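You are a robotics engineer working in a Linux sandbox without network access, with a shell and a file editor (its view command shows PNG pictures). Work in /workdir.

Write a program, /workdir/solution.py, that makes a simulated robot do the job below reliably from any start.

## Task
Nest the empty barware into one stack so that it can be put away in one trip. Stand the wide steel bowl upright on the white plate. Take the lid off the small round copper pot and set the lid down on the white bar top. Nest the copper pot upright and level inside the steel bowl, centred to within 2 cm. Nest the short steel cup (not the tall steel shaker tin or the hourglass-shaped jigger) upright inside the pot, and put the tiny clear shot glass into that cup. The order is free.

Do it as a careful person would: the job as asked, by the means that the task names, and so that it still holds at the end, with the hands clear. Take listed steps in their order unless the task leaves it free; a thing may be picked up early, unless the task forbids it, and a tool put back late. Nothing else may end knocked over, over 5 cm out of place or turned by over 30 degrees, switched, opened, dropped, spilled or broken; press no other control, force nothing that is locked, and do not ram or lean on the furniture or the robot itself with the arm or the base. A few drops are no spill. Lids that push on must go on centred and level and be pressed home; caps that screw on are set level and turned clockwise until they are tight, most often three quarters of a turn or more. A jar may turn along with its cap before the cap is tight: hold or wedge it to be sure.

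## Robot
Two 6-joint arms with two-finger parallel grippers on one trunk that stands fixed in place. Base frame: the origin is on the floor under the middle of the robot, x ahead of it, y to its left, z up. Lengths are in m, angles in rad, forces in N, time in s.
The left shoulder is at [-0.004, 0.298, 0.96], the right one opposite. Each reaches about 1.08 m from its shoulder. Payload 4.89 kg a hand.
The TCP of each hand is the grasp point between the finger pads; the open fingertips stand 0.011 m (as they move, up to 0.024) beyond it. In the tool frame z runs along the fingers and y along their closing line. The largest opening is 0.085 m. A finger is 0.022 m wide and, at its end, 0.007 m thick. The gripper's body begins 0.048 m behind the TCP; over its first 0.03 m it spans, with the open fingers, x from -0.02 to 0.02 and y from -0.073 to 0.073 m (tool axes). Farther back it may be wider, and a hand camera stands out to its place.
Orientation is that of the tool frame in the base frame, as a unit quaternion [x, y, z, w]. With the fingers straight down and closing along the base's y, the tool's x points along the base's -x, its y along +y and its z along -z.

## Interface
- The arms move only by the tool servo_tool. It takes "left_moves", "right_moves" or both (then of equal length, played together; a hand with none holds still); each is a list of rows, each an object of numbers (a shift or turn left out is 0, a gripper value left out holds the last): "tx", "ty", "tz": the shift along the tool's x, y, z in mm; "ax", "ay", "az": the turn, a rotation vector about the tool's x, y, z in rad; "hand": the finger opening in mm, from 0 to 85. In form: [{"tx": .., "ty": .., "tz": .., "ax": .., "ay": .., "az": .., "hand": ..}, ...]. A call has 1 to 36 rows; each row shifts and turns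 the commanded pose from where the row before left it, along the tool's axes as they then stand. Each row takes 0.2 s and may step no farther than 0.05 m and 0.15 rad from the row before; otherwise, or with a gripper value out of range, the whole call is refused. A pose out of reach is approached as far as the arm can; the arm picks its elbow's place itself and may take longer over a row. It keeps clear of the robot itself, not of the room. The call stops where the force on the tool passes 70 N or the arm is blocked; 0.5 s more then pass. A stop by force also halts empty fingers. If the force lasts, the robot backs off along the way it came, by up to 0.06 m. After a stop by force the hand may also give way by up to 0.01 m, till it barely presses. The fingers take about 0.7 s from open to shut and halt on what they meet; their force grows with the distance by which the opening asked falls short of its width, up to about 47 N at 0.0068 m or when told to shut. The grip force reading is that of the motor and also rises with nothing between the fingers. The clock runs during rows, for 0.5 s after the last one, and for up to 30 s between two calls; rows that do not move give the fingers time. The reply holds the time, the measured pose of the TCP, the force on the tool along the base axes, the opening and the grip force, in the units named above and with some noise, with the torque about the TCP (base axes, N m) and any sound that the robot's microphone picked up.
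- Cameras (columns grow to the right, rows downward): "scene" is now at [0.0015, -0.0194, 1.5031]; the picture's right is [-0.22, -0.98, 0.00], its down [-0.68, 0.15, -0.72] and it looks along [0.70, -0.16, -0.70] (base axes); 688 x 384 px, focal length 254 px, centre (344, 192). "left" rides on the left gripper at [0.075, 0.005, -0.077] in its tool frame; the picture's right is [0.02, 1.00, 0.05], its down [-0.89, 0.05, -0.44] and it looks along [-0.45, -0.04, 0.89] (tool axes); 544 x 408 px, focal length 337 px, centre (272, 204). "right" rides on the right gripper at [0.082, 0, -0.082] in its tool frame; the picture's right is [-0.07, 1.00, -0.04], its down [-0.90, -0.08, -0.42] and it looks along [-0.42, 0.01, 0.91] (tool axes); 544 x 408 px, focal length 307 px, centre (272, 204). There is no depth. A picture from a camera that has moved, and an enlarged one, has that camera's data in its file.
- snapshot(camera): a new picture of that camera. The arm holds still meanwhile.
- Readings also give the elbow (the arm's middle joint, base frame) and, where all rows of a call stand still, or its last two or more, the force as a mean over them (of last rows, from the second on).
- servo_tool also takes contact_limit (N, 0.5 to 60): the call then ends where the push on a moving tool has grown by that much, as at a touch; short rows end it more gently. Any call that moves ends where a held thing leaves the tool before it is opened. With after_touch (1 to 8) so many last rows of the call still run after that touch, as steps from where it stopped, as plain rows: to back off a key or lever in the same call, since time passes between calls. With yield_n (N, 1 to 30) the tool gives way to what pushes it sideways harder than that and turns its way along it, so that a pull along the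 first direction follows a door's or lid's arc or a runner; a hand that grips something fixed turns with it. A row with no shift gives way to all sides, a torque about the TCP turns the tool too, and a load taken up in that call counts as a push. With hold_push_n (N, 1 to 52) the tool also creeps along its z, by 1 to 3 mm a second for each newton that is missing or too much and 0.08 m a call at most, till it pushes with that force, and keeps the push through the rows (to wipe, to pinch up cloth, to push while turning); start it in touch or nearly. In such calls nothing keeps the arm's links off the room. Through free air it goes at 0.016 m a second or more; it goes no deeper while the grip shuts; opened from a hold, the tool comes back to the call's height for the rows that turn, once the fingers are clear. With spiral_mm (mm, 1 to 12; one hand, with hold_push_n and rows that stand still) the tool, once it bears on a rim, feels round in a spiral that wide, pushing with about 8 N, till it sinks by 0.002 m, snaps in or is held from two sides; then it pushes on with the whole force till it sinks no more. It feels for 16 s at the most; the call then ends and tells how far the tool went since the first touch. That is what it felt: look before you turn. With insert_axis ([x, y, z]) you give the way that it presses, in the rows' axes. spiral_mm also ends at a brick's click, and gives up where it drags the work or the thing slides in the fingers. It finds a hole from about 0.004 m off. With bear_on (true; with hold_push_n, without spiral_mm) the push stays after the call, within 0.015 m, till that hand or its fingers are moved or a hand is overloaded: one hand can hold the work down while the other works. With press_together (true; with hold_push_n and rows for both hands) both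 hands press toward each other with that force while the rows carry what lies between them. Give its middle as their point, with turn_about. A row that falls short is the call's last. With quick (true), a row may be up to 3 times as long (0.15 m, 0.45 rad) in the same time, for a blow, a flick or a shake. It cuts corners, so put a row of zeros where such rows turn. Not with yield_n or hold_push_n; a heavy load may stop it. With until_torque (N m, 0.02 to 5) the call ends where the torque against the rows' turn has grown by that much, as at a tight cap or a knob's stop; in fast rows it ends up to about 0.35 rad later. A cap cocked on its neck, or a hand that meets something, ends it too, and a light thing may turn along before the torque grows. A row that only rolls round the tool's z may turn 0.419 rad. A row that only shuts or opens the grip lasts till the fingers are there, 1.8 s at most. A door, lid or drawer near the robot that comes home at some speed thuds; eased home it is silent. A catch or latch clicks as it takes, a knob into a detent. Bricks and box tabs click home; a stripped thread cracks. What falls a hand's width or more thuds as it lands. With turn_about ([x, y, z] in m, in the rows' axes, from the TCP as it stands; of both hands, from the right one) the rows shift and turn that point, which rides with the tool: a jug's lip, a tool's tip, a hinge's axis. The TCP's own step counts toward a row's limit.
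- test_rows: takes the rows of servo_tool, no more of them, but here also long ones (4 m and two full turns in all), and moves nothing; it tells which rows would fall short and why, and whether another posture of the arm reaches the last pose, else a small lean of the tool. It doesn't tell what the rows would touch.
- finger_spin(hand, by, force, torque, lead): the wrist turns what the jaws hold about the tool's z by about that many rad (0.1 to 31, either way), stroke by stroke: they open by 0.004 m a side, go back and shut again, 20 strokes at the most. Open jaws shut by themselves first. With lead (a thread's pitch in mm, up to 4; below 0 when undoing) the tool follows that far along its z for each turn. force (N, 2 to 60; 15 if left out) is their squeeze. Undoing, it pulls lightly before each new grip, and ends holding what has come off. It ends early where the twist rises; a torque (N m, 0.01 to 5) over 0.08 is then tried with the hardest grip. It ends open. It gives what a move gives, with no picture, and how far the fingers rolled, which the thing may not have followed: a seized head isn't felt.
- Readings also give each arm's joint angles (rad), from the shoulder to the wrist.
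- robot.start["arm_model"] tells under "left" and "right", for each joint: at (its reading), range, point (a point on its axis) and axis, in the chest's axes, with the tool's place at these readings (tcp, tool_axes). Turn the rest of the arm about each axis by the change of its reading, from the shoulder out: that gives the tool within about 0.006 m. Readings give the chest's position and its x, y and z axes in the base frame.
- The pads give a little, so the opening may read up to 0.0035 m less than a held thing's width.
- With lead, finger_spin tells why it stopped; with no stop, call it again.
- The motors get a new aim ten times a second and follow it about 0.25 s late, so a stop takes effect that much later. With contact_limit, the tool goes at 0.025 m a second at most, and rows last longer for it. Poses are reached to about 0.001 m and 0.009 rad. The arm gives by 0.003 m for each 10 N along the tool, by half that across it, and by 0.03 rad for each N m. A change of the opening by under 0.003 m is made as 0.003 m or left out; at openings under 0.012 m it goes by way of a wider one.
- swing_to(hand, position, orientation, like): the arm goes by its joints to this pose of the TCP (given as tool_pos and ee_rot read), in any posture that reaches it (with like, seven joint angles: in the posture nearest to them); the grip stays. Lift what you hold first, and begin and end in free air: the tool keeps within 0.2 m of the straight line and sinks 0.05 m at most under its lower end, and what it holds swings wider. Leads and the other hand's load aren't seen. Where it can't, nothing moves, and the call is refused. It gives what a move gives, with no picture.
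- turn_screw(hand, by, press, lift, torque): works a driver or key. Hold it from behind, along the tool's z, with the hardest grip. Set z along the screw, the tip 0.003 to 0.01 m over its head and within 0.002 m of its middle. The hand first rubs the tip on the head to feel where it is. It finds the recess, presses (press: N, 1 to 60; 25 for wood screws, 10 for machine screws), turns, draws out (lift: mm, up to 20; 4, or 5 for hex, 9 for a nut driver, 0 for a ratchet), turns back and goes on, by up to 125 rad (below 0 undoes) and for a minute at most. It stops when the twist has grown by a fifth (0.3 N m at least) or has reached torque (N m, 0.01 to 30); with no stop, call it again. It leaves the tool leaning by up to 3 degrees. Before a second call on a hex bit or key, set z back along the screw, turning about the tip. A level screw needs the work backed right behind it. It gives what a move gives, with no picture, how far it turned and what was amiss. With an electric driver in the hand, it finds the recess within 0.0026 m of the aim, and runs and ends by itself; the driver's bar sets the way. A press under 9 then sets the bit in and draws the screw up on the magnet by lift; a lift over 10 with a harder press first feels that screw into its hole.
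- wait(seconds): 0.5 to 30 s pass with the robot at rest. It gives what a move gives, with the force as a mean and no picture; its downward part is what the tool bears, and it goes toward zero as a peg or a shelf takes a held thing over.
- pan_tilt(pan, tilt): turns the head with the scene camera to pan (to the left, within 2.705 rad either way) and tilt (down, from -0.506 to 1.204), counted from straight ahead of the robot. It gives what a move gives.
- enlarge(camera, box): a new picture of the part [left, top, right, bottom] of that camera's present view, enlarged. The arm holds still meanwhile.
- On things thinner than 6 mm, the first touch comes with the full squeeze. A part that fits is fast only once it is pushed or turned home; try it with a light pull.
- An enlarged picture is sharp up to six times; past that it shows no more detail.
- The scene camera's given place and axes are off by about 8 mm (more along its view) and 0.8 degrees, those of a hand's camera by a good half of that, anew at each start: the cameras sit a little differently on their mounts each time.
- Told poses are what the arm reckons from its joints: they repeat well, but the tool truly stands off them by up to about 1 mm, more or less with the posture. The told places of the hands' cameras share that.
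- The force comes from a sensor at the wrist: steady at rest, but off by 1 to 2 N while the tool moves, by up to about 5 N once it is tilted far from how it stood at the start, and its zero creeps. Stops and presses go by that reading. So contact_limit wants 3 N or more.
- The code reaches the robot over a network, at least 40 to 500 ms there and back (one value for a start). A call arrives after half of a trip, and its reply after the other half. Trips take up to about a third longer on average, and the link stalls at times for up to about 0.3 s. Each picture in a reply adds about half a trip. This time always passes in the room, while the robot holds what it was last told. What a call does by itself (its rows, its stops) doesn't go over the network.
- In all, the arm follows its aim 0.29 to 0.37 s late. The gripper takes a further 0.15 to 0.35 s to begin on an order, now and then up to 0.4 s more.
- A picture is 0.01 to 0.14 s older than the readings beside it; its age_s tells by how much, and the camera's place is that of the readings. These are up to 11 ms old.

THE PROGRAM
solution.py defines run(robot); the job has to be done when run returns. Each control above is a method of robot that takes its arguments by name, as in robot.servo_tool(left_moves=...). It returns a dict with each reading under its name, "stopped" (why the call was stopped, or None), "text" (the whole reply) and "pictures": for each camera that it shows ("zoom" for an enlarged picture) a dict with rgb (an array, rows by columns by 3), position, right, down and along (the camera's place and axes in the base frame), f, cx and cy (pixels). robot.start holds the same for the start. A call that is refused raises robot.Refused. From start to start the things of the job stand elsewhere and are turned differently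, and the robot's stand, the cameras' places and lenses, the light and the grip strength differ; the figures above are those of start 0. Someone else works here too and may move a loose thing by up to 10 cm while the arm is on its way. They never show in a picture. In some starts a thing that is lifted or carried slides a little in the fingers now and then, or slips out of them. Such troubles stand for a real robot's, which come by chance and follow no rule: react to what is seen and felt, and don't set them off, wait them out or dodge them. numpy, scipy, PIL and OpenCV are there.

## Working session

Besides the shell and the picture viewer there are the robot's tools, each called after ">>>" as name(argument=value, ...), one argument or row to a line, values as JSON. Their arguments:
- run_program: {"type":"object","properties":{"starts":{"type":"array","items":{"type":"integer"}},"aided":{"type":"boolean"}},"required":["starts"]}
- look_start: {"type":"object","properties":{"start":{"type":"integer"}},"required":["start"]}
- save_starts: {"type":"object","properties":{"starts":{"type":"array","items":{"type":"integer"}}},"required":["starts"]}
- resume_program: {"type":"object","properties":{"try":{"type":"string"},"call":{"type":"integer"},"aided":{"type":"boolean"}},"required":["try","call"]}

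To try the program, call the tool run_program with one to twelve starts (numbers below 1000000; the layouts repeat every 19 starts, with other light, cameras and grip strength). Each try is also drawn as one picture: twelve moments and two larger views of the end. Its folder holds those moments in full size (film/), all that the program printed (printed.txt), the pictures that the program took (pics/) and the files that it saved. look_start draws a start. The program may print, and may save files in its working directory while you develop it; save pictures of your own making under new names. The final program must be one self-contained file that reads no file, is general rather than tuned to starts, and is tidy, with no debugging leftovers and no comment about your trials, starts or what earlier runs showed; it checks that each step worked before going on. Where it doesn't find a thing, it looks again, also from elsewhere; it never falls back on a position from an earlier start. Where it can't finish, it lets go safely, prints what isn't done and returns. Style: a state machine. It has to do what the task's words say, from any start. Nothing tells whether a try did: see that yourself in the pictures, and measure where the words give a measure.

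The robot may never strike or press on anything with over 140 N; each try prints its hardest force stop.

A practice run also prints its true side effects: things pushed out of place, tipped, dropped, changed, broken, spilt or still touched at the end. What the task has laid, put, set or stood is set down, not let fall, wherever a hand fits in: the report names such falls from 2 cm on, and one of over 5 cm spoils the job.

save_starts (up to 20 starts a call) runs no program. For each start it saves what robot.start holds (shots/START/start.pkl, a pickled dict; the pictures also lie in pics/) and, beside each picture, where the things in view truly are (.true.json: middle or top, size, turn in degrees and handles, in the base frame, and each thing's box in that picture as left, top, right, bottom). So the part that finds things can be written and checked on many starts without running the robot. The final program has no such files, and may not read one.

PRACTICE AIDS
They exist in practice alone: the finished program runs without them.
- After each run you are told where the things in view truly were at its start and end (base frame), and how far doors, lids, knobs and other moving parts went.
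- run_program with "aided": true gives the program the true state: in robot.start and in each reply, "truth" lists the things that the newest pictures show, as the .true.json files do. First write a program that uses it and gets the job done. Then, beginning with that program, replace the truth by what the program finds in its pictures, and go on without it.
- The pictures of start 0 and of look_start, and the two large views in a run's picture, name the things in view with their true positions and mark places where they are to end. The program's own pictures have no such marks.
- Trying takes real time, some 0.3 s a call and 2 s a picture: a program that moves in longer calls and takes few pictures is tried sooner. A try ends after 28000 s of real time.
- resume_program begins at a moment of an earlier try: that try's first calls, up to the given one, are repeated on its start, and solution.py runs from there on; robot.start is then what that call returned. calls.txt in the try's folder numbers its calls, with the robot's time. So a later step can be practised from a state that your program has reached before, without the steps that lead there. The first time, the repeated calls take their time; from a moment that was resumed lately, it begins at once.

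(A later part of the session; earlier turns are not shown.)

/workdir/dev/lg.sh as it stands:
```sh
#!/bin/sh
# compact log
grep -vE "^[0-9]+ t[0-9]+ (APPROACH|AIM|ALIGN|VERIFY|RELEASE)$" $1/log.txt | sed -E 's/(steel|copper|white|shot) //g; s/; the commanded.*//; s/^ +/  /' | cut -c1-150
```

```bash
cd /workdir && cat dev/src/p4_bar.py dev/src/p5_plan.py
```

```text
# ---------------------------------------------------------------- what stands on the bar

class Bar:
    """The bar top, the pieces as last seen, and a height map of everything else."""

    CELL = 0.01
    CORNER = np.array([0.30, -0.95, 0.0])
    CELLS = (110, 190, 50)
    TALLEST = 34  # cells; a tall bottle

    def __init__(self, pieces, views):
        self.pieces = pieces
        self.level = np.mean([pieces[kind].centre[2] - kind.height * pieces[kind].radius / kind.radius
                              for kind in (PLATE, BOWL, POT, CUP)])
        self.corner = self.CORNER + self.level * UP
        self.chart(views)

    def chart(self, views):
        """Carve the space above the bar: it is empty wherever views look through it onto an even background."""
        cells = np.moveaxis(np.indices(self.CELLS[:2] + (self.TALLEST,)), 0, -1) * self.CELL + self.corner
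        self.ground = cells[:, :, 0]
        codes = np.array([view.lookup(view.plain(), cells) for view in views])
        seen, empty, white = (codes > 0).sum(0), (codes > 1).sum(0), (codes[..., 0] > 2).sum(0)

        bare = cv2.morphologyEx((white > 0.6 * seen[..., 0]).astype(np.uint8), cv2.MORPH_OPEN, disc(2))
        patches, _ = ndimage.label(bare)
        bare &= np.isin(patches, patches[self.near_pieces(0.08)])
        top = cv2.fillConvexPoly(np.zeros_like(bare), cv2.convexHull(cv2.findNonZero(bare)), 1) > 0
        behind_edge = np.cumsum(ndimage.maximum_filter1d(top, 21, axis=1), 0) > 2

        solid = (empty <= 0.19 * seen) & (behind_edge & ~self.near_pieces(0.025))[..., None]
        heights = 3 * solid[..., :3].any(-1).astype(np.uint8)
        for layer in range(3, self.TALLEST):
            heights[solid[..., layer] & (heights >= 0.6 * layer)] = layer + 1  # bridges the clear part of a bottle
        heights[self.near_pieces(0.06) & (heights < 8)] = 0  # what the pieces hide and shade
        self.heights = cv2.morphologyEx(heights, cv2.MORPH_CLOSE, disc(2))
        above = np.arange(self.CELLS[2]) - self.heights[..., None]
        self.distance = (ndimage.distance_transform_edt(above >= 0) + 0.3 * np.minimum(above, 0)) * self.CELL
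        self.room = ndimage.distance_transform_edt(top & (self.heights == 0)) * self.CELL

    def near_pieces(self, margin):
        """The cells of the bar top under the pieces and within the margin of them."""
        return self.gap_to_pieces(self.ground, self.pieces) < margin

    def gap_to_pieces(self, points, kinds):
        """Distance from points to these pieces, each taken as upright cylinders that stand on the bar."""
        gap = np.ones(points.shape[:-1])
        for piece in (self.pieces[kind] for kind in kinds):
            above = points[..., 2] - piece.hull()[:, 2].max() - piece.kind.knob
            for centre, radius in piece.circles()[:1 + piece.lying]:
                beside = np.hypot(points[..., 0] - centre[0], points[..., 1] - centre[1]) - radius
                gap = np.minimum(gap, np.maximum(beside, above))
        return gap

    def clearance(self, centres, radii, but=()):
        """The least gap between each set of spheres and the bar with all that stands on it, but for some pieces."""
        cells = np.clip(np.rint((centres - self.corner) / self.CELL).astype(int), 0, np.array(self.CELLS) - 1)
        gap = np.minimum(self.distance[tuple(np.moveaxis(cells, -1, 0))] - self.CELL / 2, centres[..., 2] - self.level)
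        return (np.minimum(gap, self.gap_to_pieces(centres, set(self.pieces) - set(but))) - radii).min(-1)

    def free_spots(self, piece, count=40):
        """Bare places near a piece where it could stand, as (piece, cost), the best first."""
        gap = np.minimum(self.room, self.gap_to_pieces(self.ground, set(self.pieces) - {piece.kind})) - piece.radius
        cost = 15 * norm((self.ground - piece.middle)[..., :2]) + (np.maximum(0.085 - gap, 0) / 0.025) ** 2
        spots, cost = self.ground[::3, ::3].reshape(-1, 3), np.where(gap > 0.015, cost, 1e3)[::3, ::3].ravel()
        return [(replace(Piece.standing(piece.kind, spots[i], self.level), radius=piece.radius), cost[i])
                for i in np.argsort(cost)[:count]]

    def nest(self, kind):
        """A piece as it stands when it is nested in the one before it in the stack."""
        below = STACK[:STACK.index(kind)]
        piece = Piece.standing(kind, self.pieces[below[-1]].centre, self.level + sum(k.floor for k in below))
        return replace(piece, radius=self.pieces[kind].radius)

    def company(self, piece):
        """The kinds of the pieces that stand in, on or under this one, and its own."""
        return {piece.kind} | {kind for kind, other in self.pieces.items() if other.apart(piece) < 0.03}

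    def in_place(self, kind):
        piece = self.pieces[kind]
        if kind is LID:
            return (min(piece.apart(self.pieces[other]) - other.radius for other in STACK) > piece.radius
                    and piece.centre[2] < self.level + 0.03)
        off = piece.centre - self.nest(kind).centre
        aside, above, askew = (0.022, 0.015, 0.3) if kind is GLASS else (0.013, 0.007, 0.09)
        return norm(off[:2]) < aside and abs(off[2]) < above and piece.axis[2] > np.cos(askew)

    def out_of_reach(self, kind):
        """Whether a piece sits where no finger fits beside its wall."""
        piece, cup = self.pieces[kind], self.pieces[CUP]
        return kind in (POT, GLASS) and CUP in self.company(piece) and piece.centre[2] < cup.centre[2] - 0.02

    def was_bare(self, piece):
        """Whether nothing but the pieces stood at this piece's place when the bar was charted."""
        under = norm((self.ground - piece.middle)[..., :2]) < max(piece.radius, 0.03)
        return under.any() and (self.room[under] > 0).mean() > 0.6

    def put(self, piece):
        """Note a piece's new place; what is stacked in it, or covers it, has gone along."""
        last = self.pieces[piece.kind]
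        order = STACK + (LID,)
        riders = (POT,) if piece.kind is LID and piece.centre[2] > self.level + 0.05 else order[order.index(piece.kind):]
        for kind in self.company(last).intersection(riders):
            self.pieces[kind] = self.pieces[kind].shifted((piece.centre - last.centre) * (1, 1, 0))
        self.pieces[piece.kind] = piece

    def find_stray(self, views, last, span):
        """A piece that may stand or lie anywhere within span of its last place, or None."""
        kind = last.kind
        guesses = [Piece.standing(kind, last.centre, self.level), last]
        if kind is LID:
            guesses.append(Piece.standing(LID, last.centre, self.level + POT.height + LID_SEAT - LID.height))
        elif kind is not PLATE:
            guesses.append(self.nest(kind))
        found = search(views, guesses, span, ASKEW)
        if kind in (CUP, GLASS):
            headings = np.arange(24) * np.pi / 12
            found += search(views, [Piece.on_its_side(kind, last.centre, self.level, h) for h in headings], span, ASKEW)
        return self.most_likely(found, SURE)

    def most_likely(self, found, enough):
        """Of some (piece, evidence), the best piece that can't be something else, or None."""
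        found = [(piece, proof) for piece, proof in found if proof > enough
                 and (piece.apart(self.pieces[piece.kind]) < 0.01 or self.was_bare(piece))]
        return max(found, key=lambda candidate: candidate[1], default=[None])[0]


# ---------------------------------------------------------------- planning

CRUISE = 0.40  # height of the empty hand's TCP above the bar; it clears a tall bottle
HOVER = 0.03   # gap that fingertips or a load keep above what they are about to enter
SPINS = np.arange(24) * np.pi / 12
REGRIP_COST = 8
HOPELESS = 120  # cost of a plan that is out of reach or leads through something


@dataclass
class Plan:
    """How one arm takes a piece and where it stands it."""
    arm: Arm
    hold: Pose      # the tool in the frame of the piece's rim
    opening: float
    spins: tuple    # turn of the hold about the piece's axis where it is taken and where it is put
    goal: Piece
    into: Kind = None  # what it is nested in; None on the bare bar top

    def tool(self, piece, end):
        return Pose(piece.centre, piece.frame @ turn(UP, self.spins[end])) @ self.hold

    def hover(self, piece):
        """The pose from which the open fingers go straight onto the piece."""
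        pose = self.tool(piece, 0)
        depth = 2 * piece.radius + 0.01 if piece.lying else piece.kind.bite
        return self.arm.within_reach(pose.shifted(-(depth + HOVER) * pose.axes[:, 2]), np.zeros(3))[0]

    def rest_pose(self):
        """The tool's pose as it sets the piece down; in the cup, the glass stands aside for the outer finger."""
        pose = self.tool(self.goal, 1)
        return pose.shifted(-0.0095 * (self.into is CUP) * unit((pose.place - self.goal.centre) * (1, 1, 0)))

    def held(self, pose):
        """The piece in the hand when that is at this pose."""
        axes = pose.axes @ self.hold.axes.T
        return replace(self.goal, centre=pose.place - axes @ self.hold.place, axis=axes[:, 2])

    @property
    def pivot(self):
        return load_middle(self.goal.kind, self.hold)

    def column(self, pose, start, end):
        """Poses within reach that lead from one height above the pose to another."""
        heights = np.linspace(start, end, int(abs(end - start) / 0.04) + 2)[1:]
        return list(self.arm.within_reach(pose.raised(heights), self.pivot)[0])


def load_middle(kind, hold):
    return (-kind.height / 2 * UP - hold.place) @ hold.axes


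def holds(piece):
    """Ways to hold a piece, as (tool pose in the frame of its rim, opening, cost)."""
    kind = piece.kind
    for roll in (0, np.pi):
        if piece.lying:  # across the body and aslant, so that the hand is above it before and after it is righted
            for slant in (0.45, 0.6, 0.75, 0.9, 1.05):
                depth = min((0.039 - piece.radius * np.sin(slant)) / np.cos(slant), 0.025)  # keeps the palm off the rim
                place = np.array([min(piece.radius - 0.028, 0), 0, -depth])  # and the fingertips off the bar
                yield Pose(place, attitude(0, slant, roll)), min(2 * piece.radius + 0.025, WIDEST), 10 * (slant - 0.75) ** 2
        elif kind is LID:
            for lean in (0, 0.2, 0.4):
                axes = attitude(0, lean, roll)
                yield Pose((kind.knob - kind.bite) * UP - fingertip(0.013) * axes[:, 2], axes), kind.opening, 20 * lean ** 2
        else:
            wall = turn([-1, 0, 0], kind.flare)
            for lean in (0, 0.15, -0.15, 0.3, -0.3, 0.5, -0.5):
                axes = wall @ attitude(0, lean, roll)
                bite = min(kind.bite, 0.033 - 0.02 * np.tan(abs(lean)))  # keeps the finger links off the rim
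                place = [0, piece.radius - kind.inset, 0] + (bite - fingertip(0.005)) * axes[:, 2]
                yield Pose(place, axes), kind.opening, 20 * lean ** 2


def crowding(gap):
    """The cost of passing something by this gap."""
    return (np.maximum(0.04 - gap, 0) / 0.015) ** 2 + (np.maximum(0.02 - gap, 0) / 0.005) ** 2


def strain(arm, bar, piece, hold, spins):
    """The cost of each way to stand over a piece with this hold, the way down to it included."""
    pose = Pose(piece.centre, piece.frame @ turn(UP, spins)) @ hold
    spare = arm.posture(pose)[0]
    column, tip = arm.within_reach(pose.raised([[0], [0.05], [0.11], [0.19], [0.27]]), load_middle(piece.kind, hold))
    gap = bar.clearance(*arm.spheres(column), but=bar.company(piece)).min(0)
    roll = np.abs(np.unwrap(arm.posture(column)[2], axis=0)).max(0)
    return (crowding(gap) + 0.2 * roll + 100 * (roll > 2.75) + 4 * tip[2]
            + 2000 * np.maximum(arm.SLACK - spare, 0) + 30 * np.maximum(0.025 - spare, 0))


def best_plan(bar, takes, goals, into):
    """The cheapest (plan, cost) out of takes, as (cost of each spin, arm, hold, opening), and goals, as (piece, cost)."""
    plan, best = None, np.inf
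    for (take, arm, hold, opening), (goal, cost) in product(sorted(takes, key=lambda take: take[0].min()), goals):
        if take.min() + cost < best:
            twist = 0.3 * (1 - np.cos(SPINS[:, None] - SPINS)) if len(take) > 1 else 0
            total = cost + take[:, None] + strain(arm, bar, goal, hold, SPINS) + twist
            if total.min() < best:
                spins = SPINS[list(divmod(total.argmin(), len(SPINS)))]
                plan, best = Plan(arm, hold, opening, tuple(spins), goal, into), total.min()
    return plan, best


def ways_to_take(arms, bar, piece, missed=()):
    """The takes of a piece; those that are like a pose in which it was missed cost more."""
    spins = SPINS[:1] if piece.lying else SPINS
    takes = []
    for hold, opening, cost in holds(piece):
        for pose in missed:
            unlike = ((piece.frame @ turn(UP, spins) @ hold.axes - pose.axes) ** 2).sum((1, 2))
            cost = cost + 3 * np.exp(-4 * unlike)
        takes += [(cost + strain(arm, bar, piece, hold, spins), arm, hold, opening) for arm in arms]
    return takes


def plan_move(arms, bar, piece, missed):
    """The next (plan, cost) for a piece: into the stack, or onto the bar top to be left, righted or taken anew there."""
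    takes = ways_to_take(arms, bar, piece, missed)
    if piece.kind is LID or piece.lying:
        return best_plan(bar, takes, bar.free_spots(piece), None)
    nest, into = [(bar.nest(piece.kind), 0)], STACK[STACK.index(piece.kind) - 1]
    plan, best = best_plan(bar, takes, nest, into)
    for spot, cost in bar.free_spots(piece, 240)[::3]:
        if cost + REGRIP_COST < best:
            first, cost = best_plan(bar, takes, [(spot, cost + REGRIP_COST)], None)
            if cost < best:
                cost += best_plan(bar, ways_to_take(arms, bar, spot), nest, into)[1]
            if cost < best:
                plan, best = first, cost
    return plan, best


def replan_goal(plan, bar, goals, into):
    """A plan to a new goal for a piece that is already in the hand."""
    return best_plan(bar, [(np.zeros(1), plan.arm, plan.hold, plan.opening)], goals, into)[0]


def plan_look(arms, bar, cameras, point):
    """The arm and pose that best put a hand's camera straight above a point."""
    options = []
    for arm, slant, height in product(arms, (0, 0.3), (0.22, 0.3)):
        camera = cameras[arm.side]
        axes = turn(UP, SPINS) @ turn([1, 0, 0], np.pi + slant) @ camera.axes.T
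        poses = Pose(point + height * UP - apply(axes, camera.place), axes)
        poses, tip = arm.within_reach(poses, camera.place)
        roll = np.abs(arm.posture(poses)[2])
        cost = (crowding(bar.clearance(*arm.spheres(poses)) - 0.01) + 5 * tip + 0.2 * roll + 100 * (roll > 2.6)
                + 2 * norm(poses.place - arm.pose.place))
        options.append((cost.min(), arm, poses[cost.argmin()]))
    return min(options, key=lambda option: option[0])[1:]


def cheapest_path(cost, start, end):
    """The cells on the cheapest way through a grid of costs."""
    number = np.arange(cost.size).reshape(cost.shape)
    padded = np.pad(number, 1, constant_values=-1)
    edges = []
    for step in list(product(range(3), repeat=3))[:13]:
        other = padded[tuple(slice(s, s + n) for s, n in zip(step, cost.shape))]
        a, b = number[other >= 0], other[other >= 0]
        edges.append((norm(np.array(step) - 1) * (cost.flat[a] + cost.flat[b]), a, b))
    weight, a, b = map(np.concatenate, zip(*edges))
    graph = sparse.csr_matrix((weight, (a, b)), (cost.size, cost.size))
    _, toward_end = dijkstra(graph, directed=False, indices=number[end], return_predecessors=True)
    path = [number[start]]
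    while toward_end[path[-1]] >= 0:
        path.append(toward_end[path[-1]])
    return np.unravel_index(path, cost.shape)


def route(plan, bar, start, end):
    """Poses that carry the held piece from start to end, around tall things and no higher than it must go."""
    arm, cell = plan.arm, 0.02
    first, last = (pose.points(plan.pivot[None])[0] for pose in (start, end))

    def carried(middles):
        gone, left = norm((middles - first)[..., :2]), norm((middles - last)[..., :2])
        axes = arm.swing(start, end, gone / (gone + left + 1e-9))
        return arm.within_reach(Pose(middles - apply(axes, plan.pivot), axes), plan.pivot)

    way = (last - first) * (1, 1, 0)
    steps = max(int(norm(way) / cell), 6)
    beyond = cell * np.arange(1, 6)
    along = np.r_[-beyond[::-1], np.linspace(0, norm(way), steps + 1), norm(way) + beyond]
    aside = cell * np.arange(-12, 13)
    lowest = min(first[2], last[2], bar.level + HOVER + plan.goal.kind.height / 2)
    levels = np.arange(lowest, bar.level + CRUISE + 0.04, cell)
    ends = [np.abs(levels - middle[2]).argmin() for middle in (first, last)]
    levels[ends] = first[2], last[2]
    grid = (first * (1, 1, 0) + along[:, None, None, None] * unit(way)
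            + aside[:, None, None] * np.cross(UP, unit(way)) + levels[:, None] * UP)

    poses, tip = carried(grid)
    load = (plan.held(start).hull() - start.place) @ start.axes
    but = {plan.goal.kind}
    gap = np.minimum(bar.clearance(*arm.spheres(poses), but), bar.clearance(poses.points(load), 0, but))
    cost = (1 + 20 * (levels - lowest) + 3 * tip + 4 * crowding(gap + 0.005)
            + 2000 * np.maximum(-arm.posture(poses)[0], 0))
    path = grid[cheapest_path(cost, (len(beyond), len(aside) // 2, ends[0]),
                              (len(beyond) + steps, len(aside) // 2, ends[1]))]
    path[1:-1] = (path[:-2] + 2 * path[1:-1] + path[2:]) / 4
    return [start, *carried(path[1:-1])[0], end]
```

```bash
cd /workdir && cat dev/src/p6_job.py; cat dev/debug_tail.py
```

```text
# ---------------------------------------------------------------- looking

# Poses of the left hand (place, yaw, lean, roll), all above the height of a tall bottle; the right one mirrors them.
REST = ((0.45, 0.40, 1.40), -0.6, 0.15, 0)
ROUND = (((0.45, 0.38, 1.42), 0, 0.15, 0), ((0.70, 0.55, 1.34), 0, 0.25, -1.57), ((0.70, 0.48, 1.33), -1.3, 0.6, -0.2),
         ((0.62, 0.17, 1.33), 0, 0.1, 0), ((0.70, 0.19, 1.34), 0, 0.35, 1.57), ((0.84, 0.35, 1.33), 0, 0.6, 2.6), REST)


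class Eyes:
    """The three cameras."""

    def __init__(self, robot, arms):
        self.robot = robot
        self.arms = {arm.side: arm for arm in arms}
        self.mounts = {'scene': Mount(0.008, 0.014), 'left': Mount(0.004, 0.008), 'right': Mount(0.004, 0.008)}
        self.whole = dict(robot.start['pictures'])  # a whole picture of each camera, for its lens
        self.on_tool = {}
        for side, arm in self.arms.items():
            (place, axes), tool = camera_pose(self.whole[side]), arm.pose
            self.on_tool[side] = Pose((place - tool.place) @ tool.axes, tool.axes.T @ axes)

    def view(self, camera, box=None, load=None):
        """A new view, enlarged if a box is given, with the arms and their load masked."""
        if box is None:
            picture = self.robot.snapshot(camera=camera)['pictures'][camera]
        else:
            picture = self.robot.enlarge(camera=camera, box=[int(edge) for edge in box])['pictures']['zoom']
        covers = [] if load is None else [load.hull()]
        for side, arm in self.arms.items():
            fingers, limbs = arm.covers()
            covers += fingers if side == camera else fingers + limbs
        return View(picture, self.mounts[camera], covers)

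    def box(self, camera, pixel, half_height):
        """A box of the picture's shape that lies in the picture, as near as may be around the pixel."""
        size = np.array(self.whole[camera]['rgb'].shape[1::-1])
        half = size * np.clip(half_height / size[1], 1 / 12, 1 / 2)
        middle = np.clip(pixel, half, size - half)
        return None if half[1] > 0.4 * size[1] else np.r_[middle - half, middle + half]

    def close_ups(self, point, reach, load=None):
        """Views of the surroundings of a point from every camera that faces it."""
        views = []
        for camera, lens in self.whole.items():
            eye = Pose(*camera_pose(lens)) if camera == 'scene' else self.arms[camera].pose @ self.on_tool[camera]
            x, y, depth = (point - eye.place) @ eye.axes
            middle = np.array([lens['cx'], lens['cy']])
            if depth > 0.02 and (lens['f'] * (np.abs([x, y]) - 0.05) / depth < middle).all():
                box = self.box(camera, middle + lens['f'] * np.array([x, y]) / depth, lens['f'] * reach / depth)
                views.append(self.view(camera, box, load))
        return views

    def survey(self, shift=0.0):
        """Views of the whole bar from the head and from a round of places of both hands."""
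        views = []
        for stop in ROUND:
            poses = {arm: arm.mirrored(*stop).shifted(shift) for arm in self.arms.values()}
            play({arm: arm.rows(arm.way(pose, 0), 0.045) + [{'hand': 1000 * WIDEST}] for arm, pose in poses.items()})
            if not views:
                self.robot.pan_tilt(pan=0, tilt=0.55)
                lens = self.whole['scene'] = self.robot.snapshot(camera='scene')['pictures']['scene']
                views += [self.view('scene', self.box('scene', (lens['cx'] + side * lens['f'], lens['cy']), 0.335 * lens['f']))
                          for side in (-0.48, 0.48)]
            views += [self.view(side) for side in self.arms]
        return views


# ---------------------------------------------------------------- the job

class State(Enum):
    SURVEY = auto()    # find the pieces, the bar top and what else stands on it
    CHOOSE = auto()    # pick the next piece that is out of place and plan its move
    APPROACH = auto()  # bring the open hand above it
    AIM = auto()       # look until it is seen to stand still under the fingers
    GRASP = auto()
    CARRY = auto()
    ALIGN = auto()     # look whether what it goes into is still below it
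    LOWER = auto()
    RELEASE = auto()
    VERIFY = auto()    # look where it has come to stand
    SEARCH = auto()    # find a piece that isn't where it was expected
    INSPECT = auto()   # with the hands clear, look at everything once more
    GIVE_UP = auto()
    DONE = auto()


STEPS = {BOWL: 'stand the steel bowl on the plate', LID: 'set the lid down on the bar top',
         POT: 'nest the copper pot in the bowl', CUP: 'nest the steel cup in the pot',
         GLASS: 'put the shot glass into the cup'}
PATIENCE = {State.SURVEY: 3, State.APPROACH: 9, State.AIM: 24, State.CARRY: 12, State.ALIGN: 14,
            State.SEARCH: 6, State.INSPECT: 4}  # visits to a state for the sake of one piece


class Job:
    """The state machine: each state is a method that returns the next state."""

    def __init__(self, robot):
        self.robot = robot
        readings = dict(robot.start)
        self.arms = [Arm(robot, side, readings) for side in ('left', 'right')]
        self.eyes = Eyes(robot, self.arms)
        self.bar = None
        self.kind = None     # the piece that is being worked on
        self.missing = None  # the piece to search for
        self.plan = None
        self.holding = False
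        self.seen = set()    # the pieces that were found when they were last looked for
        self.missed = {kind: [] for kind in STEPS}  # tool poses in which a grasp came to nothing
        self.visits = Counter()

    def run(self):
        state = State.SURVEY
        while state is not State.DONE:
            self.visits[state, self.kind] += 1
            if self.visits[state, self.kind] > PATIENCE.get(state, 30):
                state = State.GIVE_UP
            try:
                state = getattr(self, state.name.lower())()
            except self.robot.Refused as refusal:
                print(f'Refused in {state.name}: {refusal}')
                state = State.DONE if state is State.GIVE_UP else State.GIVE_UP
        undone = [step for kind, step in STEPS.items() if kind not in self.seen or not self.bar.in_place(kind)]
        print('Not done: ' + '; '.join(undone) if undone else 'The barware is nested.')

    # ---- states

    def survey(self):
        views = self.eyes.survey((self.visits[State.SURVEY, None] - 1) * np.array([-0.04, 0, 0.01]))
        pieces = find_all(views, list(self.eyes.mounts.values()))
        if pieces is None:
            return State.SURVEY
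        self.bar = Bar(pieces, views)
        self.seen = set(pieces)
        return State.CHOOSE

    def choose(self):
        self.kind = next((kind for kind in STEPS if not self.bar.in_place(kind)), None)
        if self.kind is None:
            return State.INSPECT
        self.plan, cost = plan_move(self.arms, self.bar, self.piece, self.missed[self.kind])
        if cost > HOPELESS or self.bar.out_of_reach(self.kind):
            print(f'There is no safe way to move the {self.kind.name}.')
            return State.GIVE_UP
        return State.APPROACH

    def approach(self):
        arm = self.plan.arm
        self.rest([other for other in self.arms if other is not arm])
        if self.travel(arm, self.plan.hover(self.piece), self.plan.opening):
            return self.lost(self.kind)
        return State.AIM

    def aim(self):
        moved = self.locate(self.kind, ASKEW if self.piece.axis[2] < 0.995 else SLID)
        if moved is None:
            return self.lost(self.kind)
        if moved > 0.015:
            return State.CHOOSE
        if moved > 0.003:
            self.plan.arm.move([self.plan.hover(self.piece)])
            return State.AIM
        return State.GRASP

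    def grasp(self):
        arm, piece = self.plan.arm, self.piece
        pose = self.plan.tool(piece, 0)
        ahead = pose.axes[:, 2]
        if self.kind is LID:  # the knob is so low that the fingertips feel for the dome first
            arm.move([pose.shifted(0.012 * ahead)], 0.003, contact_limit=3)
            arm.move([arm.pose.shifted(-0.0025 * ahead)])
        else:
            arm.move([pose], 0.005, contact_limit=5)
        if (pose.place - arm.pose.place) @ ahead < 0.006:
            arm.grip(0)
            least, most = (0.028, 0.084) if piece.lying else (0.008, 0.018) if self.kind is LID else (0.0015, 0.009)
            self.holding = least < arm.width < most
        if not self.holding:
            self.missed[self.kind].append(pose)
        return State.CARRY if self.holding else State.RELEASE

    def carry(self):
        plan, arm = self.plan, self.plan.arm
        start = plan.column(arm.pose, 0, HOVER)[-1]
        end = plan.column(plan.rest_pose(), 0, self.entry_height())[-1]
        stopped = arm.move(route(plan, self.bar, start, end), 0.028)
        if self.dropped(stopped):
            return self.lost(self.kind)
        return State.CARRY if stopped else State.ALIGN

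    def align(self):
        if self.plan.into is None:
            return State.LOWER
        moved = self.locate(self.plan.into, SLID, self.plan.held(self.plan.arm.pose))
        if moved is None:
            self.missing = self.plan.into
            return self.put_aside()
        if moved > 0.004:
            self.plan = replan_goal(self.plan, self.bar, [(self.bar.nest(self.kind), 0)], self.plan.into)
            return State.CARRY
        self.plan.goal = self.bar.nest(self.kind)
        return State.LOWER

    def lower(self):
        plan, arm = self.plan, self.plan.arm
        pose = plan.rest_pose()
        # The hand can't follow the glass to the bottom of the cup: its knuckles meet the rim a little before.
        expected = 0.018 if plan.into is CUP else 0.0
        height = self.entry_height()
        for _ in range(4):  # a touch too high up counts only once it repeats
            stopped = arm.move(plan.column(pose, height, -0.025), 0.004, contact_limit=4)
            if self.dropped(stopped):
                return self.lost(self.kind)
            before, height = height, arm.pose.place[2] - pose.place[2]
            if height < expected + 0.003 or before - height < 0.002:
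                break
        if height < max(expected, self.kind.bite) + 0.012 or plan.into is None:
            return State.RELEASE
        arm.move(plan.column(pose, height, self.entry_height()))
        return State.ALIGN if self.visits[State.LOWER, self.kind] % 2 else self.put_aside()

    def release(self):
        plan, arm = self.plan, self.plan.arm
        if self.holding:
            self.bar.put(plan.goal)
        arm.grip(0.014 if self.holding and plan.into is CUP else plan.opening)
        self.holding = False
        self.withdraw(arm)
        return State.VERIFY

    def verify(self):
        if self.plan.into is CUP:
            self.look_down_on(self.piece.centre)
        if self.locate(self.kind, ASKEW) is None:
            return self.lost(self.kind)
        return State.SEARCH if self.missing else State.CHOOSE

    def search(self):
        last = self.bar.pieces[self.missing]
        self.look_down_on(np.r_[last.centre[:2], self.bar.level + 0.1])
        piece = self.bar.find_stray(self.eyes.close_ups(last.middle, 0.22), last, 0.25)
        if piece is None:
            self.rest(self.arms)
            views = self.eyes.survey(self.visits[State.SEARCH, self.kind] % 3 * np.array([-0.03, 0, 0]))
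            piece = self.bar.find_stray(views, last, 0.9)
        if piece is None:
            return State.SEARCH
        self.bar.put(piece)
        self.seen.add(self.missing)
        self.missing = None
        return State.CHOOSE

    def inspect(self):
        self.rest(self.arms)
        for kinds in (STACK[:-1], (LID,)):
            views = self.eyes.close_ups(self.bar.pieces[kinds[-1]].middle, 0.18)
            for kind in kinds:
                if self.locate(kind, SLID, views=views) is None:
                    return self.lost(kind)
        return State.DONE if all(map(self.bar.in_place, STEPS)) else State.CHOOSE

    def give_up(self):
        if self.holding:
            arm = self.plan.arm
            self.put_aside()
            if self.carry() is State.ALIGN:
                self.lower()
            else:
                arm.move([arm.pose.raised(self.bar.level + 0.03 - arm.pose.place[2])], 0.004, contact_limit=4)
            self.release()
        self.rest(self.arms)
        return State.DONE

    # ---- what the states share

    @property
    def piece(self):
        return self.bar.pieces[self.kind]

    def locate(self, kind, freedom, load=None, views=None):
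        """Look for a piece near its last place; returns how far it has moved, or None if it isn't there."""
        last = self.bar.pieces[kind]
        views = views or self.eyes.close_ups(last.centre, last.radius + 0.1, load)
        found = [refine(views, last, freedom)]
        if found[0][1] < SURE:
            found += [(piece, proof - 0.05) for piece, proof in search(views, [last], 0.15, freedom)]
        piece = self.bar.most_likely(found, ENOUGH)
        if piece is None:
            return None
        self.bar.put(piece)
        return max(norm(new[0] - old[0]) for new, old in zip(piece.circles(), last.circles()))

    def lost(self, kind):
        self.seen.discard(kind)
        self.missing = kind
        return State.SEARCH

    def dropped(self, stopped):
        """Whether the piece has left the fingers; if so, where that happened is noted."""
        if self.plan.arm.width > 0.001 and 'left the tool' not in (stopped or ''):
            return False
        print(f'The {self.kind.name} slipped from the fingers.')
        self.bar.put(Piece.standing(self.kind, self.plan.held(self.plan.arm.pose).middle, self.bar.level))
        self.holding = False
        return True

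    def put_aside(self):
        """Send the held piece to a bare spot instead of its goal."""
        here = self.plan.held(self.plan.arm.pose)
        self.plan = replan_goal(self.plan, self.bar, self.bar.free_spots(here), None)
        return State.CARRY

    def entry_height(self):
        """How far above its resting place the held piece is clear of what it goes into."""
        below = STACK[:STACK.index(self.kind)] if self.plan.into else ()
        foot = self.plan.goal.centre[2] - self.kind.height
        return HOVER + max([self.bar.pieces[kind].centre[2] - foot for kind in below], default=0)

    def withdraw(self, arm):
        """Draw the open fingers off the piece."""
        pose, plan = arm.pose, self.plan
        if plan.opening > 0.05:
            arm.move([pose.shifted(-0.04 * pose.axes[:, 2]), pose.shifted(0.03 * UP - 0.08 * pose.axes[:, 2])], 0.02)
        else:
            arm.move(plan.column(pose, 0, 0.04 + HOVER), 0.02)

    def travel(self, arm, goal, opening):
        return arm.move(arm.way(goal, (self.bar.level if self.bar else WORK_MIDDLE[2]) + CRUISE), opening=opening)

    def rest(self, arms):
        for arm in arms:
            if norm(arm.pose.place - arm.mirrored(*REST).place) > 0.01:
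                self.travel(arm, arm.mirrored(*REST), WIDEST)

    def look_down_on(self, point):
        """Bring a hand's camera straight above a point."""
        arm, pose = plan_look(self.arms, self.bar, self.eyes.on_tool, point)
        self.rest([other for other in self.arms if other is not arm])
        self.travel(arm, pose, WIDEST)


def run(robot):
    Job(robot).run()


# ======== dev only
import pickle as _pk, time as _tm, traceback as _tb
_N = {PLATE:'side plate', BOWL:'steel ice bowl', LID:'copper lid', POT:'copper pot', CUP:'steel julep cup', GLASS:'shot glass'}
_L, _T, _V, _S = [], {}, [], dict(calls=0, t=0)
def _f(a, k=1000, d=1): return '[' + ' '.join(f'{x*k:.{d}f}' for x in np.ravel(a)) + ']'
class _Spy:
    def __init__(s, r): s.r = r; s.start = r.start; s.Refused = r.Refused; s.note(r.start)
    def note(s, rep):
        t = rep.get('truth') or []
        for x in (t.get('things', []) if isinstance(t, dict) else t):
            if 'centre' in x or x['name'] not in _T: _T[x['name']] = x
        _S['t'] = rep.get('t', _S['t'])
        for k, v in rep.items():
            if k not in s.start and k != 'taken' and 'times; it' not in k and 'mean force' not in k and 'joints allow' not in k and 'as much as was asked' not in str(v): _L.append(f'     ! {k}: {str(v)[:110]}')
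        return rep
    def __getattr__(s, n):
        def call(**kw):
            _S['calls'] += 1
            return s.note(getattr(s.r, n)(**kw))
        return call
_vi = View.__init__
def _vinit(s, picture, mount, covers=()):
    _vi(s, picture, mount, covers); s.id = len(_V)
    _V.append(dict(pic={**picture, 'rgb': cv2.imencode('.png', np.asarray(picture['rgb'], np.uint8))[1]}, cam=[k for k, m in _S['job'].eyes.mounts.items() if m is mount][0], covers=covers, truth=dict(_T)))
View.__init__ = _vinit
def _err(p):
    t = _T.get(_N[p.kind])
    return f"err {_f(p.middle - t['centre'])} tilt {np.degrees(np.arccos(min(p.axis[2], 1))):.0f}/{t['tilt']}" if t else f"at {_f(p.middle, 1, 3)} tilt {np.degrees(np.arccos(min(p.axis[2], 1))):.0f}"
_lo = Job.locate; _LOC = []
def _locate(s, kind, *a, **k):
    n = len(_V); last = s.bar.pieces[kind]; ev = globals()['evidence']; seen = []
    def spy(views, piece): seen[:] = views; return ev(views, piece)
    globals()['evidence'] = spy
    try: m = _lo(s, kind, *a, **k)
    finally: globals()['evidence'] = ev
    p = s.bar.pieces[kind]
    _LOC.append(dict(state=_S['state'], kind=kind.name, last=(last.centre, last.radius, last.axis), views=[v.id for v in seen]))
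    _L.append(f"     locate {kind.name} v{seen[0].id if seen else ''} {'None' if m is None else round(m*1000, 1)} " + ' '.join(f"{_V[v.id]['cam'][0]}{v.support(p):.2f}" for v in seen) + ' ' + _err(p))
    return m
Job.locate = _locate
def _wrap(name):
    f = getattr(Job, name)
    def g(s):
        _S['state'] = name; i = len(_L); _L.append(f"{_S['calls']} t{_S['t']:.0f} {name.upper()}"); t0 = _tm.process_time(); n = len(_V)
        r = f(s); p = s.plan
        if _tm.process_time() - t0 > 2: _L[i] += f' cpu{_tm.process_time()-t0:.0f}'
        if name == 'choose' and s.kind: _L[i] += f" {s.kind.name} {p.arm.side} spins {_f(p.spins, 1)} lean {p.hold.axes[0,2]:.2f} goal {_f(p.goal.centre, 1, 3)} into {p.into and p.into.name}"
        if name == 'grasp': _L[i] += f" w {p.arm.width*1000:.1f} off {_f(p.arm.pose.place - p.tool(s.piece, 0).place)}"
        if name in ('carry', 'lower') and s.holding: _L[i] += f" w {p.arm.width*1000:.1f} off {_f(p.arm.pose.place - p.rest_pose().place)} held {_err(p.held(p.arm.pose))}"
        if name == 'lower' and _T: _L[i] += f" foot {(_T[_N[s.kind]]['centre'][2] - _T[_N[s.kind]]['size'][2]/2 - _T['white bar top']['top'][2])*1000:.0f}"
        if name == 'search': _L[i] += f' v{n} -> {r.name} ' + _err(s.bar.pieces[_S['missing']])
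        if name == 'survey' and s.bar: _L[i] += f' level {s.bar.level:.4f}'
        _S['missing'] = s.missing
        return r
    setattr(Job, name, g)
for _s in State:
    if _s is not State.DONE: _wrap(_s.name.lower())
_pm = plan_move
def plan_move(*a):
    r = _pm(*a); _L[-1] += f' c{r[1]:.1f}'; return r
def _prepare(job): pass
def run(robot):
    job = _S['job'] = Job(_Spy(robot))
    try: _prepare(job); job.run()
    except Exception: _L.append(_tb.format_exc()); print(_L[-1][-600:])
    finally:
        open('log.txt', 'w').write('\n'.join(_L) + '\n')
        b = job.bar
        _pk.dump(dict(views=_V, locates=_LOC, mounts={k: m.error for k, m in job.eyes.mounts.items()}, model=robot.start.get('arm_model'),
                      bar=b and {**{k: v for k, v in vars(b).items() if k not in ('distance', 'pieces')}, 'pieces': {k.name: (p.centre, p.radius, p.axis) for k, p in b.pieces.items()}}), open('rec.pkl', 'wb'))
```

```bash
cd /workdir; ls runs | tr '\n' ' '; echo; dev/lg.sh runs/014_start1 | head -40; echo ------; dev/lg.sh runs/014_start7 | head -40; ls runs/014_start1 runs/014_start1/film; ls runs/014_start1/pics | tr '\n' ' '
```

```text
002_start2 003_start2 004_start2 005_start2 006_start0 006_start1 006_start10 006_start11 006_start2 006_start3 006_start4 006_start5 006_start6 006_start7 006_start8 006_start9 007_start116 007_start135 007_start154 007_start173 007_start192 007_start21 007_start211 007_start230 007_start40 007_start59 007_start78 007_start97 008_start12 008_start13 008_start14 008_start15 008_start16 008_start17 008_start18 009_start173 010_start230 011_start192 012_start3 013_start3 014_start0 014_start1 014_start14 014_start4 014_start7 014_start8 
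0 t0 SURVEY cpu5 level 0.8977
25 t28 CHOOSE c0.1 bowl right spins [2.9 3.1] lean 0.00 goal [0.801 -0.059 0.994] into plate
  locate bowl v16 1.1 s0.99 r0.73 l0.61 err [0.8 -0.8 0.0] tilt 0/0
29 t36 GRASP w 5.3 off [0.4 -0.4 0.6]
31 t42 CARRY w 5.3 off [-1.2 0.0 44.6] held err [-1.1 0.2 -1.6] tilt 0/2
  locate plate v19 0.3 s0.78 r0.39 l0.64 err [0.5 1.1 0.2] tilt 0/0
35 t46 LOWER w 5.3 off [0.3 -0.4 -0.3] held err [-1.3 -0.1 -2.3] tilt 0/2 foot 9
  locate bowl v22 1.6 s1.00 r1.00 l0.92 err [1.4 -0.0 -0.2] tilt 0/0
41 t54 CHOOSE c2.8 lid left spins [0.0 0.3] lean 0.00 goal [0.870 0.460 0.907] into None
  locate lid v25 0.9 s0.98 r0.00 l1.00 err [0.6 0.9 -10.2] tilt 0/0
46 t63 GRASP w 12.8 off [0.2 0.9 -2.9]
49 t71 CARRY
  ! stopped in row 7 (left hand): the held thing left the tool
50 t73 SEARCH v28 -> CHOOSE err [-85.9 -226.6 50.9] tilt 2/0
54 t79 CHOOSE c2.8 lid left spins [0.0 0.3] lean 0.00 goal [0.870 0.460 0.907] into None
  locate lid v31 1.0 s0.96 r0.00 l1.00 err [-86.7 -226.9 51.3] tilt 2/0
58 t85 GRASP w 0.0 off [0.5 0.1 -8.9]
  locate lid v34 1.1 s0.99 r0.00 l1.00 err [-87.3 -227.1 52.1] tilt 1/0
66 t97 CHOOSE c3.1 lid left spins [0.8 0.3] lean 0.00 goal [0.870 0.460 0.907] into None
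  locate lid v37 0.2 s0.97 r0.00 l1.00 err [-87.1 -227.1 52.1] tilt 1/0
70 t102 GRASP w 0.0 off [-0.1 0.2 -10.2]
  locate lid v40 0.5 s0.97 r0.00 l0.99 err [-86.8 -227.1 51.9] tilt 1/0
78 t114 CHOOSE c3.1 lid left spins [2.4 3.1] lean 0.00 goal [0.870 0.460 0.907] into None
  locate lid v43 1.1 s0.99 r0.00 l1.00 err [-87.6 -226.4 52.0] tilt 1/0
82 t121 GRASP w 0.0 off [0.6 -0.5 -9.5]
  locate lid v46 0.5 s0.99 r0.00 l1.00 err [-87.9 -226.5 52.4] tilt 1/0
90 t133 CHOOSE c3.4 lid left spins [1.6 0.8] lean 0.00 goal [0.750 0.460 0.907] into None
  locate lid v49 1.3 s0.97 r0.00 l0.99 err [-86.7 -226.9 52.0] tilt 1/0
94 t140 GRASP w 0.0 off [-0.6 0.3 -8.3]
  locate lid v52 0.5 s0.97 r0.00 l1.00 err [-86.5 -226.8 51.6] tilt 1/0
102 t152 CHOOSE c3.4 lid left spins [4.7 5.5] lean 0.00 goal [0.870 0.460 0.907] into None
  locate lid v55 1.3 s0.99 r0.00 l1.00 err [-87.7 -226.2 51.8] tilt 1/0
106 t161 GRASP w 0.0 off [0.3 -0.2 -9.3]
  locate lid v58 0.5 s0.99 r0.00 l1.00 err [-87.7 -226.4 52.3] tilt 1/0
114 t173 CHOOSE c3.7 lid left spins [5.8 5.0] lean 0.00 goal [0.870 0.460 0.907] into None
  locate lid v61 1.2 s0.99 r0.00 l1.00 err [-86.5 -226.4 51.9] tilt 1/0
119 t184 GRASP w 0.0 off [0.4 -0.4 -9.1]
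  locate lid v64 0.3 s0.99 r0.00 l1.00 err [-86.5 -226.4 51.6] tilt 1/0
127 t196 CHOOSE c3.8 lid left spins [3.9 4.7] lean 0.00 goal [0.870 0.460 0.907] into None
  locate lid v67 0.6 s0.99 r0.00 l1.00 err [-86.9 -225.9 51.6] tilt 1/0
------
0 t0 SURVEY cpu5 level 0.9037
25 t26 CHOOSE c0.3 bowl right spins [2.4 2.6] lean 0.00 goal [0.820 0.125 1.000] into plate
  locate bowl v16 0.4 s1.00 r0.88 l1.00 err [-0.1 0.7 -0.7] tilt 0/0
29 t35 GRASP w 2.6 off [-0.4 -0.6 -0.9]
31 t40 CARRY w 2.6 off [0.6 -0.3 43.7] held err [-3.8 1.3 -3.3] tilt 0/2
  locate plate v19 0.3 s0.96 r0.76 l0.95 err [-0.3 0.5 -0.2] tilt 0/0
35 t44 LOWER w 2.6 off [0.8 0.4 -1.4] held err [-3.5 1.2 -4.2] tilt 0/2 foot 10
  locate bowl v22 1.8 s1.00 r1.00 l1.00 err [0.1 -0.6 -0.4] tilt 1/0
41 t52 CHOOSE c8.3 lid left spins [1.0 0.3] lean 0.39 goal [0.690 0.310 0.913] into None
  locate lid v25 1.0 s0.99 r0.00 l1.00 err [-1.1 0.1 -10.0] tilt 0/0
46 t62 GRASP w 0.0 off [-0.1 -1.6 5.3]
  locate lid v28 4.5 s0.94 r0.00 l1.00 err [-1.2 0.6 -11.6] tilt 3/0
54 t72 CHOOSE c8.4 lid left spins [2.1 2.6] lean 0.39 goal [0.690 0.310 0.913] into None
  locate lid v31 0.7 s0.65 r0.00 l1.00 err [-1.1 1.2 -11.4] tilt 3/0
58 t79 GRASP w 0.0 off [1.1 -3.3 7.6]
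  locate lid v34 2.0 s0.83 r0.00 l1.00 err [-0.8 0.8 -10.8] tilt 2/0
66 t90 CHOOSE c8.6 lid left spins [1.0 5.2] lean 0.39 goal [0.900 0.610 0.913] into None
  locate lid v37 0.6 s0.93 r0.00 l1.00 err [-0.3 1.1 -10.9] tilt 2/0
70 t95 GRASP w 0.0 off [-1.5 -2.4 5.9]
  locate lid v40 3.1 s0.95 r0.00 l1.00 err [-1.0 1.0 -11.1] tilt 2/0
78 t106 CHOOSE c8.5 lid left spins [1.8 0.8] lean 0.39 goal [0.720 0.310 0.913] into None
  locate lid v43 0.2 s0.93 r0.00 l1.00 err [-1.0 1.0 -11.2] tilt 2/0
83 t116 GRASP w 0.0 off [0.9 -1.9 7.0]
  locate lid v46 2.5 s0.95 r0.00 l1.00 err [-0.9 0.3 -11.8] tilt 2/0
91 t126 CHOOSE c8.7 lid left spins [0.0 0.0] lean 0.39 goal [0.720 0.310 0.913] into None
  locate lid v49 0.6 s0.96 r0.00 l1.00 err [-0.2 0.4 -11.7] tilt 2/0
95 t133 GRASP w 0.0 off [-2.3 -0.4 6.7]
  locate lid v52 3.4 s0.95 r0.00 l1.00 err [-1.3 0.7 -10.3] tilt 1/0
103 t144 CHOOSE c9.0 lid left spins [1.6 2.9] lean 0.39 goal [0.720 0.310 0.913] into None
  locate lid v55 1.3 s0.98 r0.00 l1.00 err [-0.4 1.6 -10.4] tilt 1/0
107 t150 GRASP w 0.0 off [0.4 -1.5 6.0]
  locate lid v58 3.8 s0.98 r0.00 l1.00 err [-1.3 1.3 -10.3] tilt 0/0
115 t161 CHOOSE c9.8 lid left spins [2.4 0.8] lean 0.39 goal [0.720 0.310 0.913] into None
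  locate lid v61 0.9 s0.54 r0.00 l0.99 err [-0.9 0.6 -10.6] tilt 0/0
120 t171 GRASP w 0.0 off [0.5 -0.2 7.2]
  locate lid v64 2.7 s0.71 r0.00 l1.00 err [-0.3 -0.3 -11.0] tilt 2/0
128 t182 CHOOSE c9.7 lid left spins [1.3 0.5] lean 0.39 goal [0.720 0.310 0.913] into None
  locate lid v67 1.1 s0.92 r0.00 l1.00 err [-0.4 0.8 -11.2] tilt 2/0
132 t187 GRASP w 0.0 off [-0.8 -1.1 6.7]
  locate lid v70 3.7 s0.92 r0.00 l1.00 err [-1.0 0.3 -11.9] tilt 2/0
runs/014_start1:
calls.txt
film
film.png
log.txt
pics
printed.txt
rec.pkl
solution.py

runs/014_start1/film:
00_0s.png
01_19s.png
02_36s.png
03_59s.png
04_79s.png
05_97s.png
06_109s.png
07_129s.png
08_161s.png
09_192s.png
10_216s.png
11_249s.png
000_left.json 000_left.png 000_right.json 000_right.png 000_scene.json 000_scene.png 003_scene.json 003_scene.png 004_zoom.json 004_zoom.png 005_zoom.json 005_zoom.png 006_left.json 006_left.png 007_right.json 007_right.png 009_left.json 009_left.png 010_right.json 010_right.png 013_left.json 013_left.png 014_right.json 014_right.png 016_left.json 016_left.png 017_right.json 017_right.png 020_left.json 020_left.png 021_right.json 021_right.png 023_left.json 023_left.png 024_right.json 024_right.png 027_left.json 027_left.png 028_right.json 028_right.png 031_zoom.json 031_zoom.png 032_right.json 032_right.png 033_zoom.json 033_zoom.png 038_zoom.json 038_zoom.png 039_right.json 039_right.png 040_zoom.json 040_zoom.png 045_zoom.json 045_zoom.png 046_right.json 046_right.png 047_zoom.json 047_zoom.png 051_zoom.json 051_zoom.png 052_zoom.json 052_zoom.png 053_left.json 053_left.png 062_zoom.json 062_zoom.png 063_zoom.json 063_zoom.png 064_left.json 064_left.png 067_zoom.json 067_zoom.png 068_zoom.json 068_zoom.png 069_left.json 069_left.png 077_zoom.json 077_zoom.png 078_zoom.json 078_zoom.png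 079_left.json 079_left.png 082_zoom.json 082_zoom.png 083_zoom.json 083_zoom.png 084_left.json 084_left.png 091_zoom.json 091_zoom.png 092_zoom.json 092_zoom.png 094_left.json 094_left.png 096_zoom.json 096_zoom.png 098_zoom.json 098_zoom.png 099_left.json 099_left.png 106_zoom.json 106_zoom.png 107_zoom.json 107_zoom.png 108_left.json 108_left.png 111_zoom.json 111_zoom.png 112_zoom.json 112_zoom.png 113_left.json 113_left.png 120_zoom.json 120_zoom.png 121_zoom.json 121_zoom.png 122_left.json 122_left.png 125_zoom.json 125_zoom.png 126_zoom.json 126_zoom.png 127_left.json 127_left.png 134_zoom.json 134_zoom.png 135_zoom.json 135_zoom.png 136_left.json 136_left.png 140_zoom.json 140_zoom.png 141_zoom.json 141_zoom.png 142_left.json 142_left.png 149_zoom.json 149_zoom.png 150_zoom.json 150_zoom.png 151_left.json 151_left.png 155_zoom.json 155_zoom.png 156_zoom.json 156_zoom.png 157_left.json 157_left.png 164_zoom.json 164_zoom.png 165_zoom.json 165_zoom.png 166_left.json 166_left.png 170_zoom.json 170_zoom.png 171_zoom.json 171_zoom.png 172_left.json 172_left.png 179_zoom.json 179_zoom.png 180_zoom.json 180_zoom.png 181_left.json 181_left.png 
```

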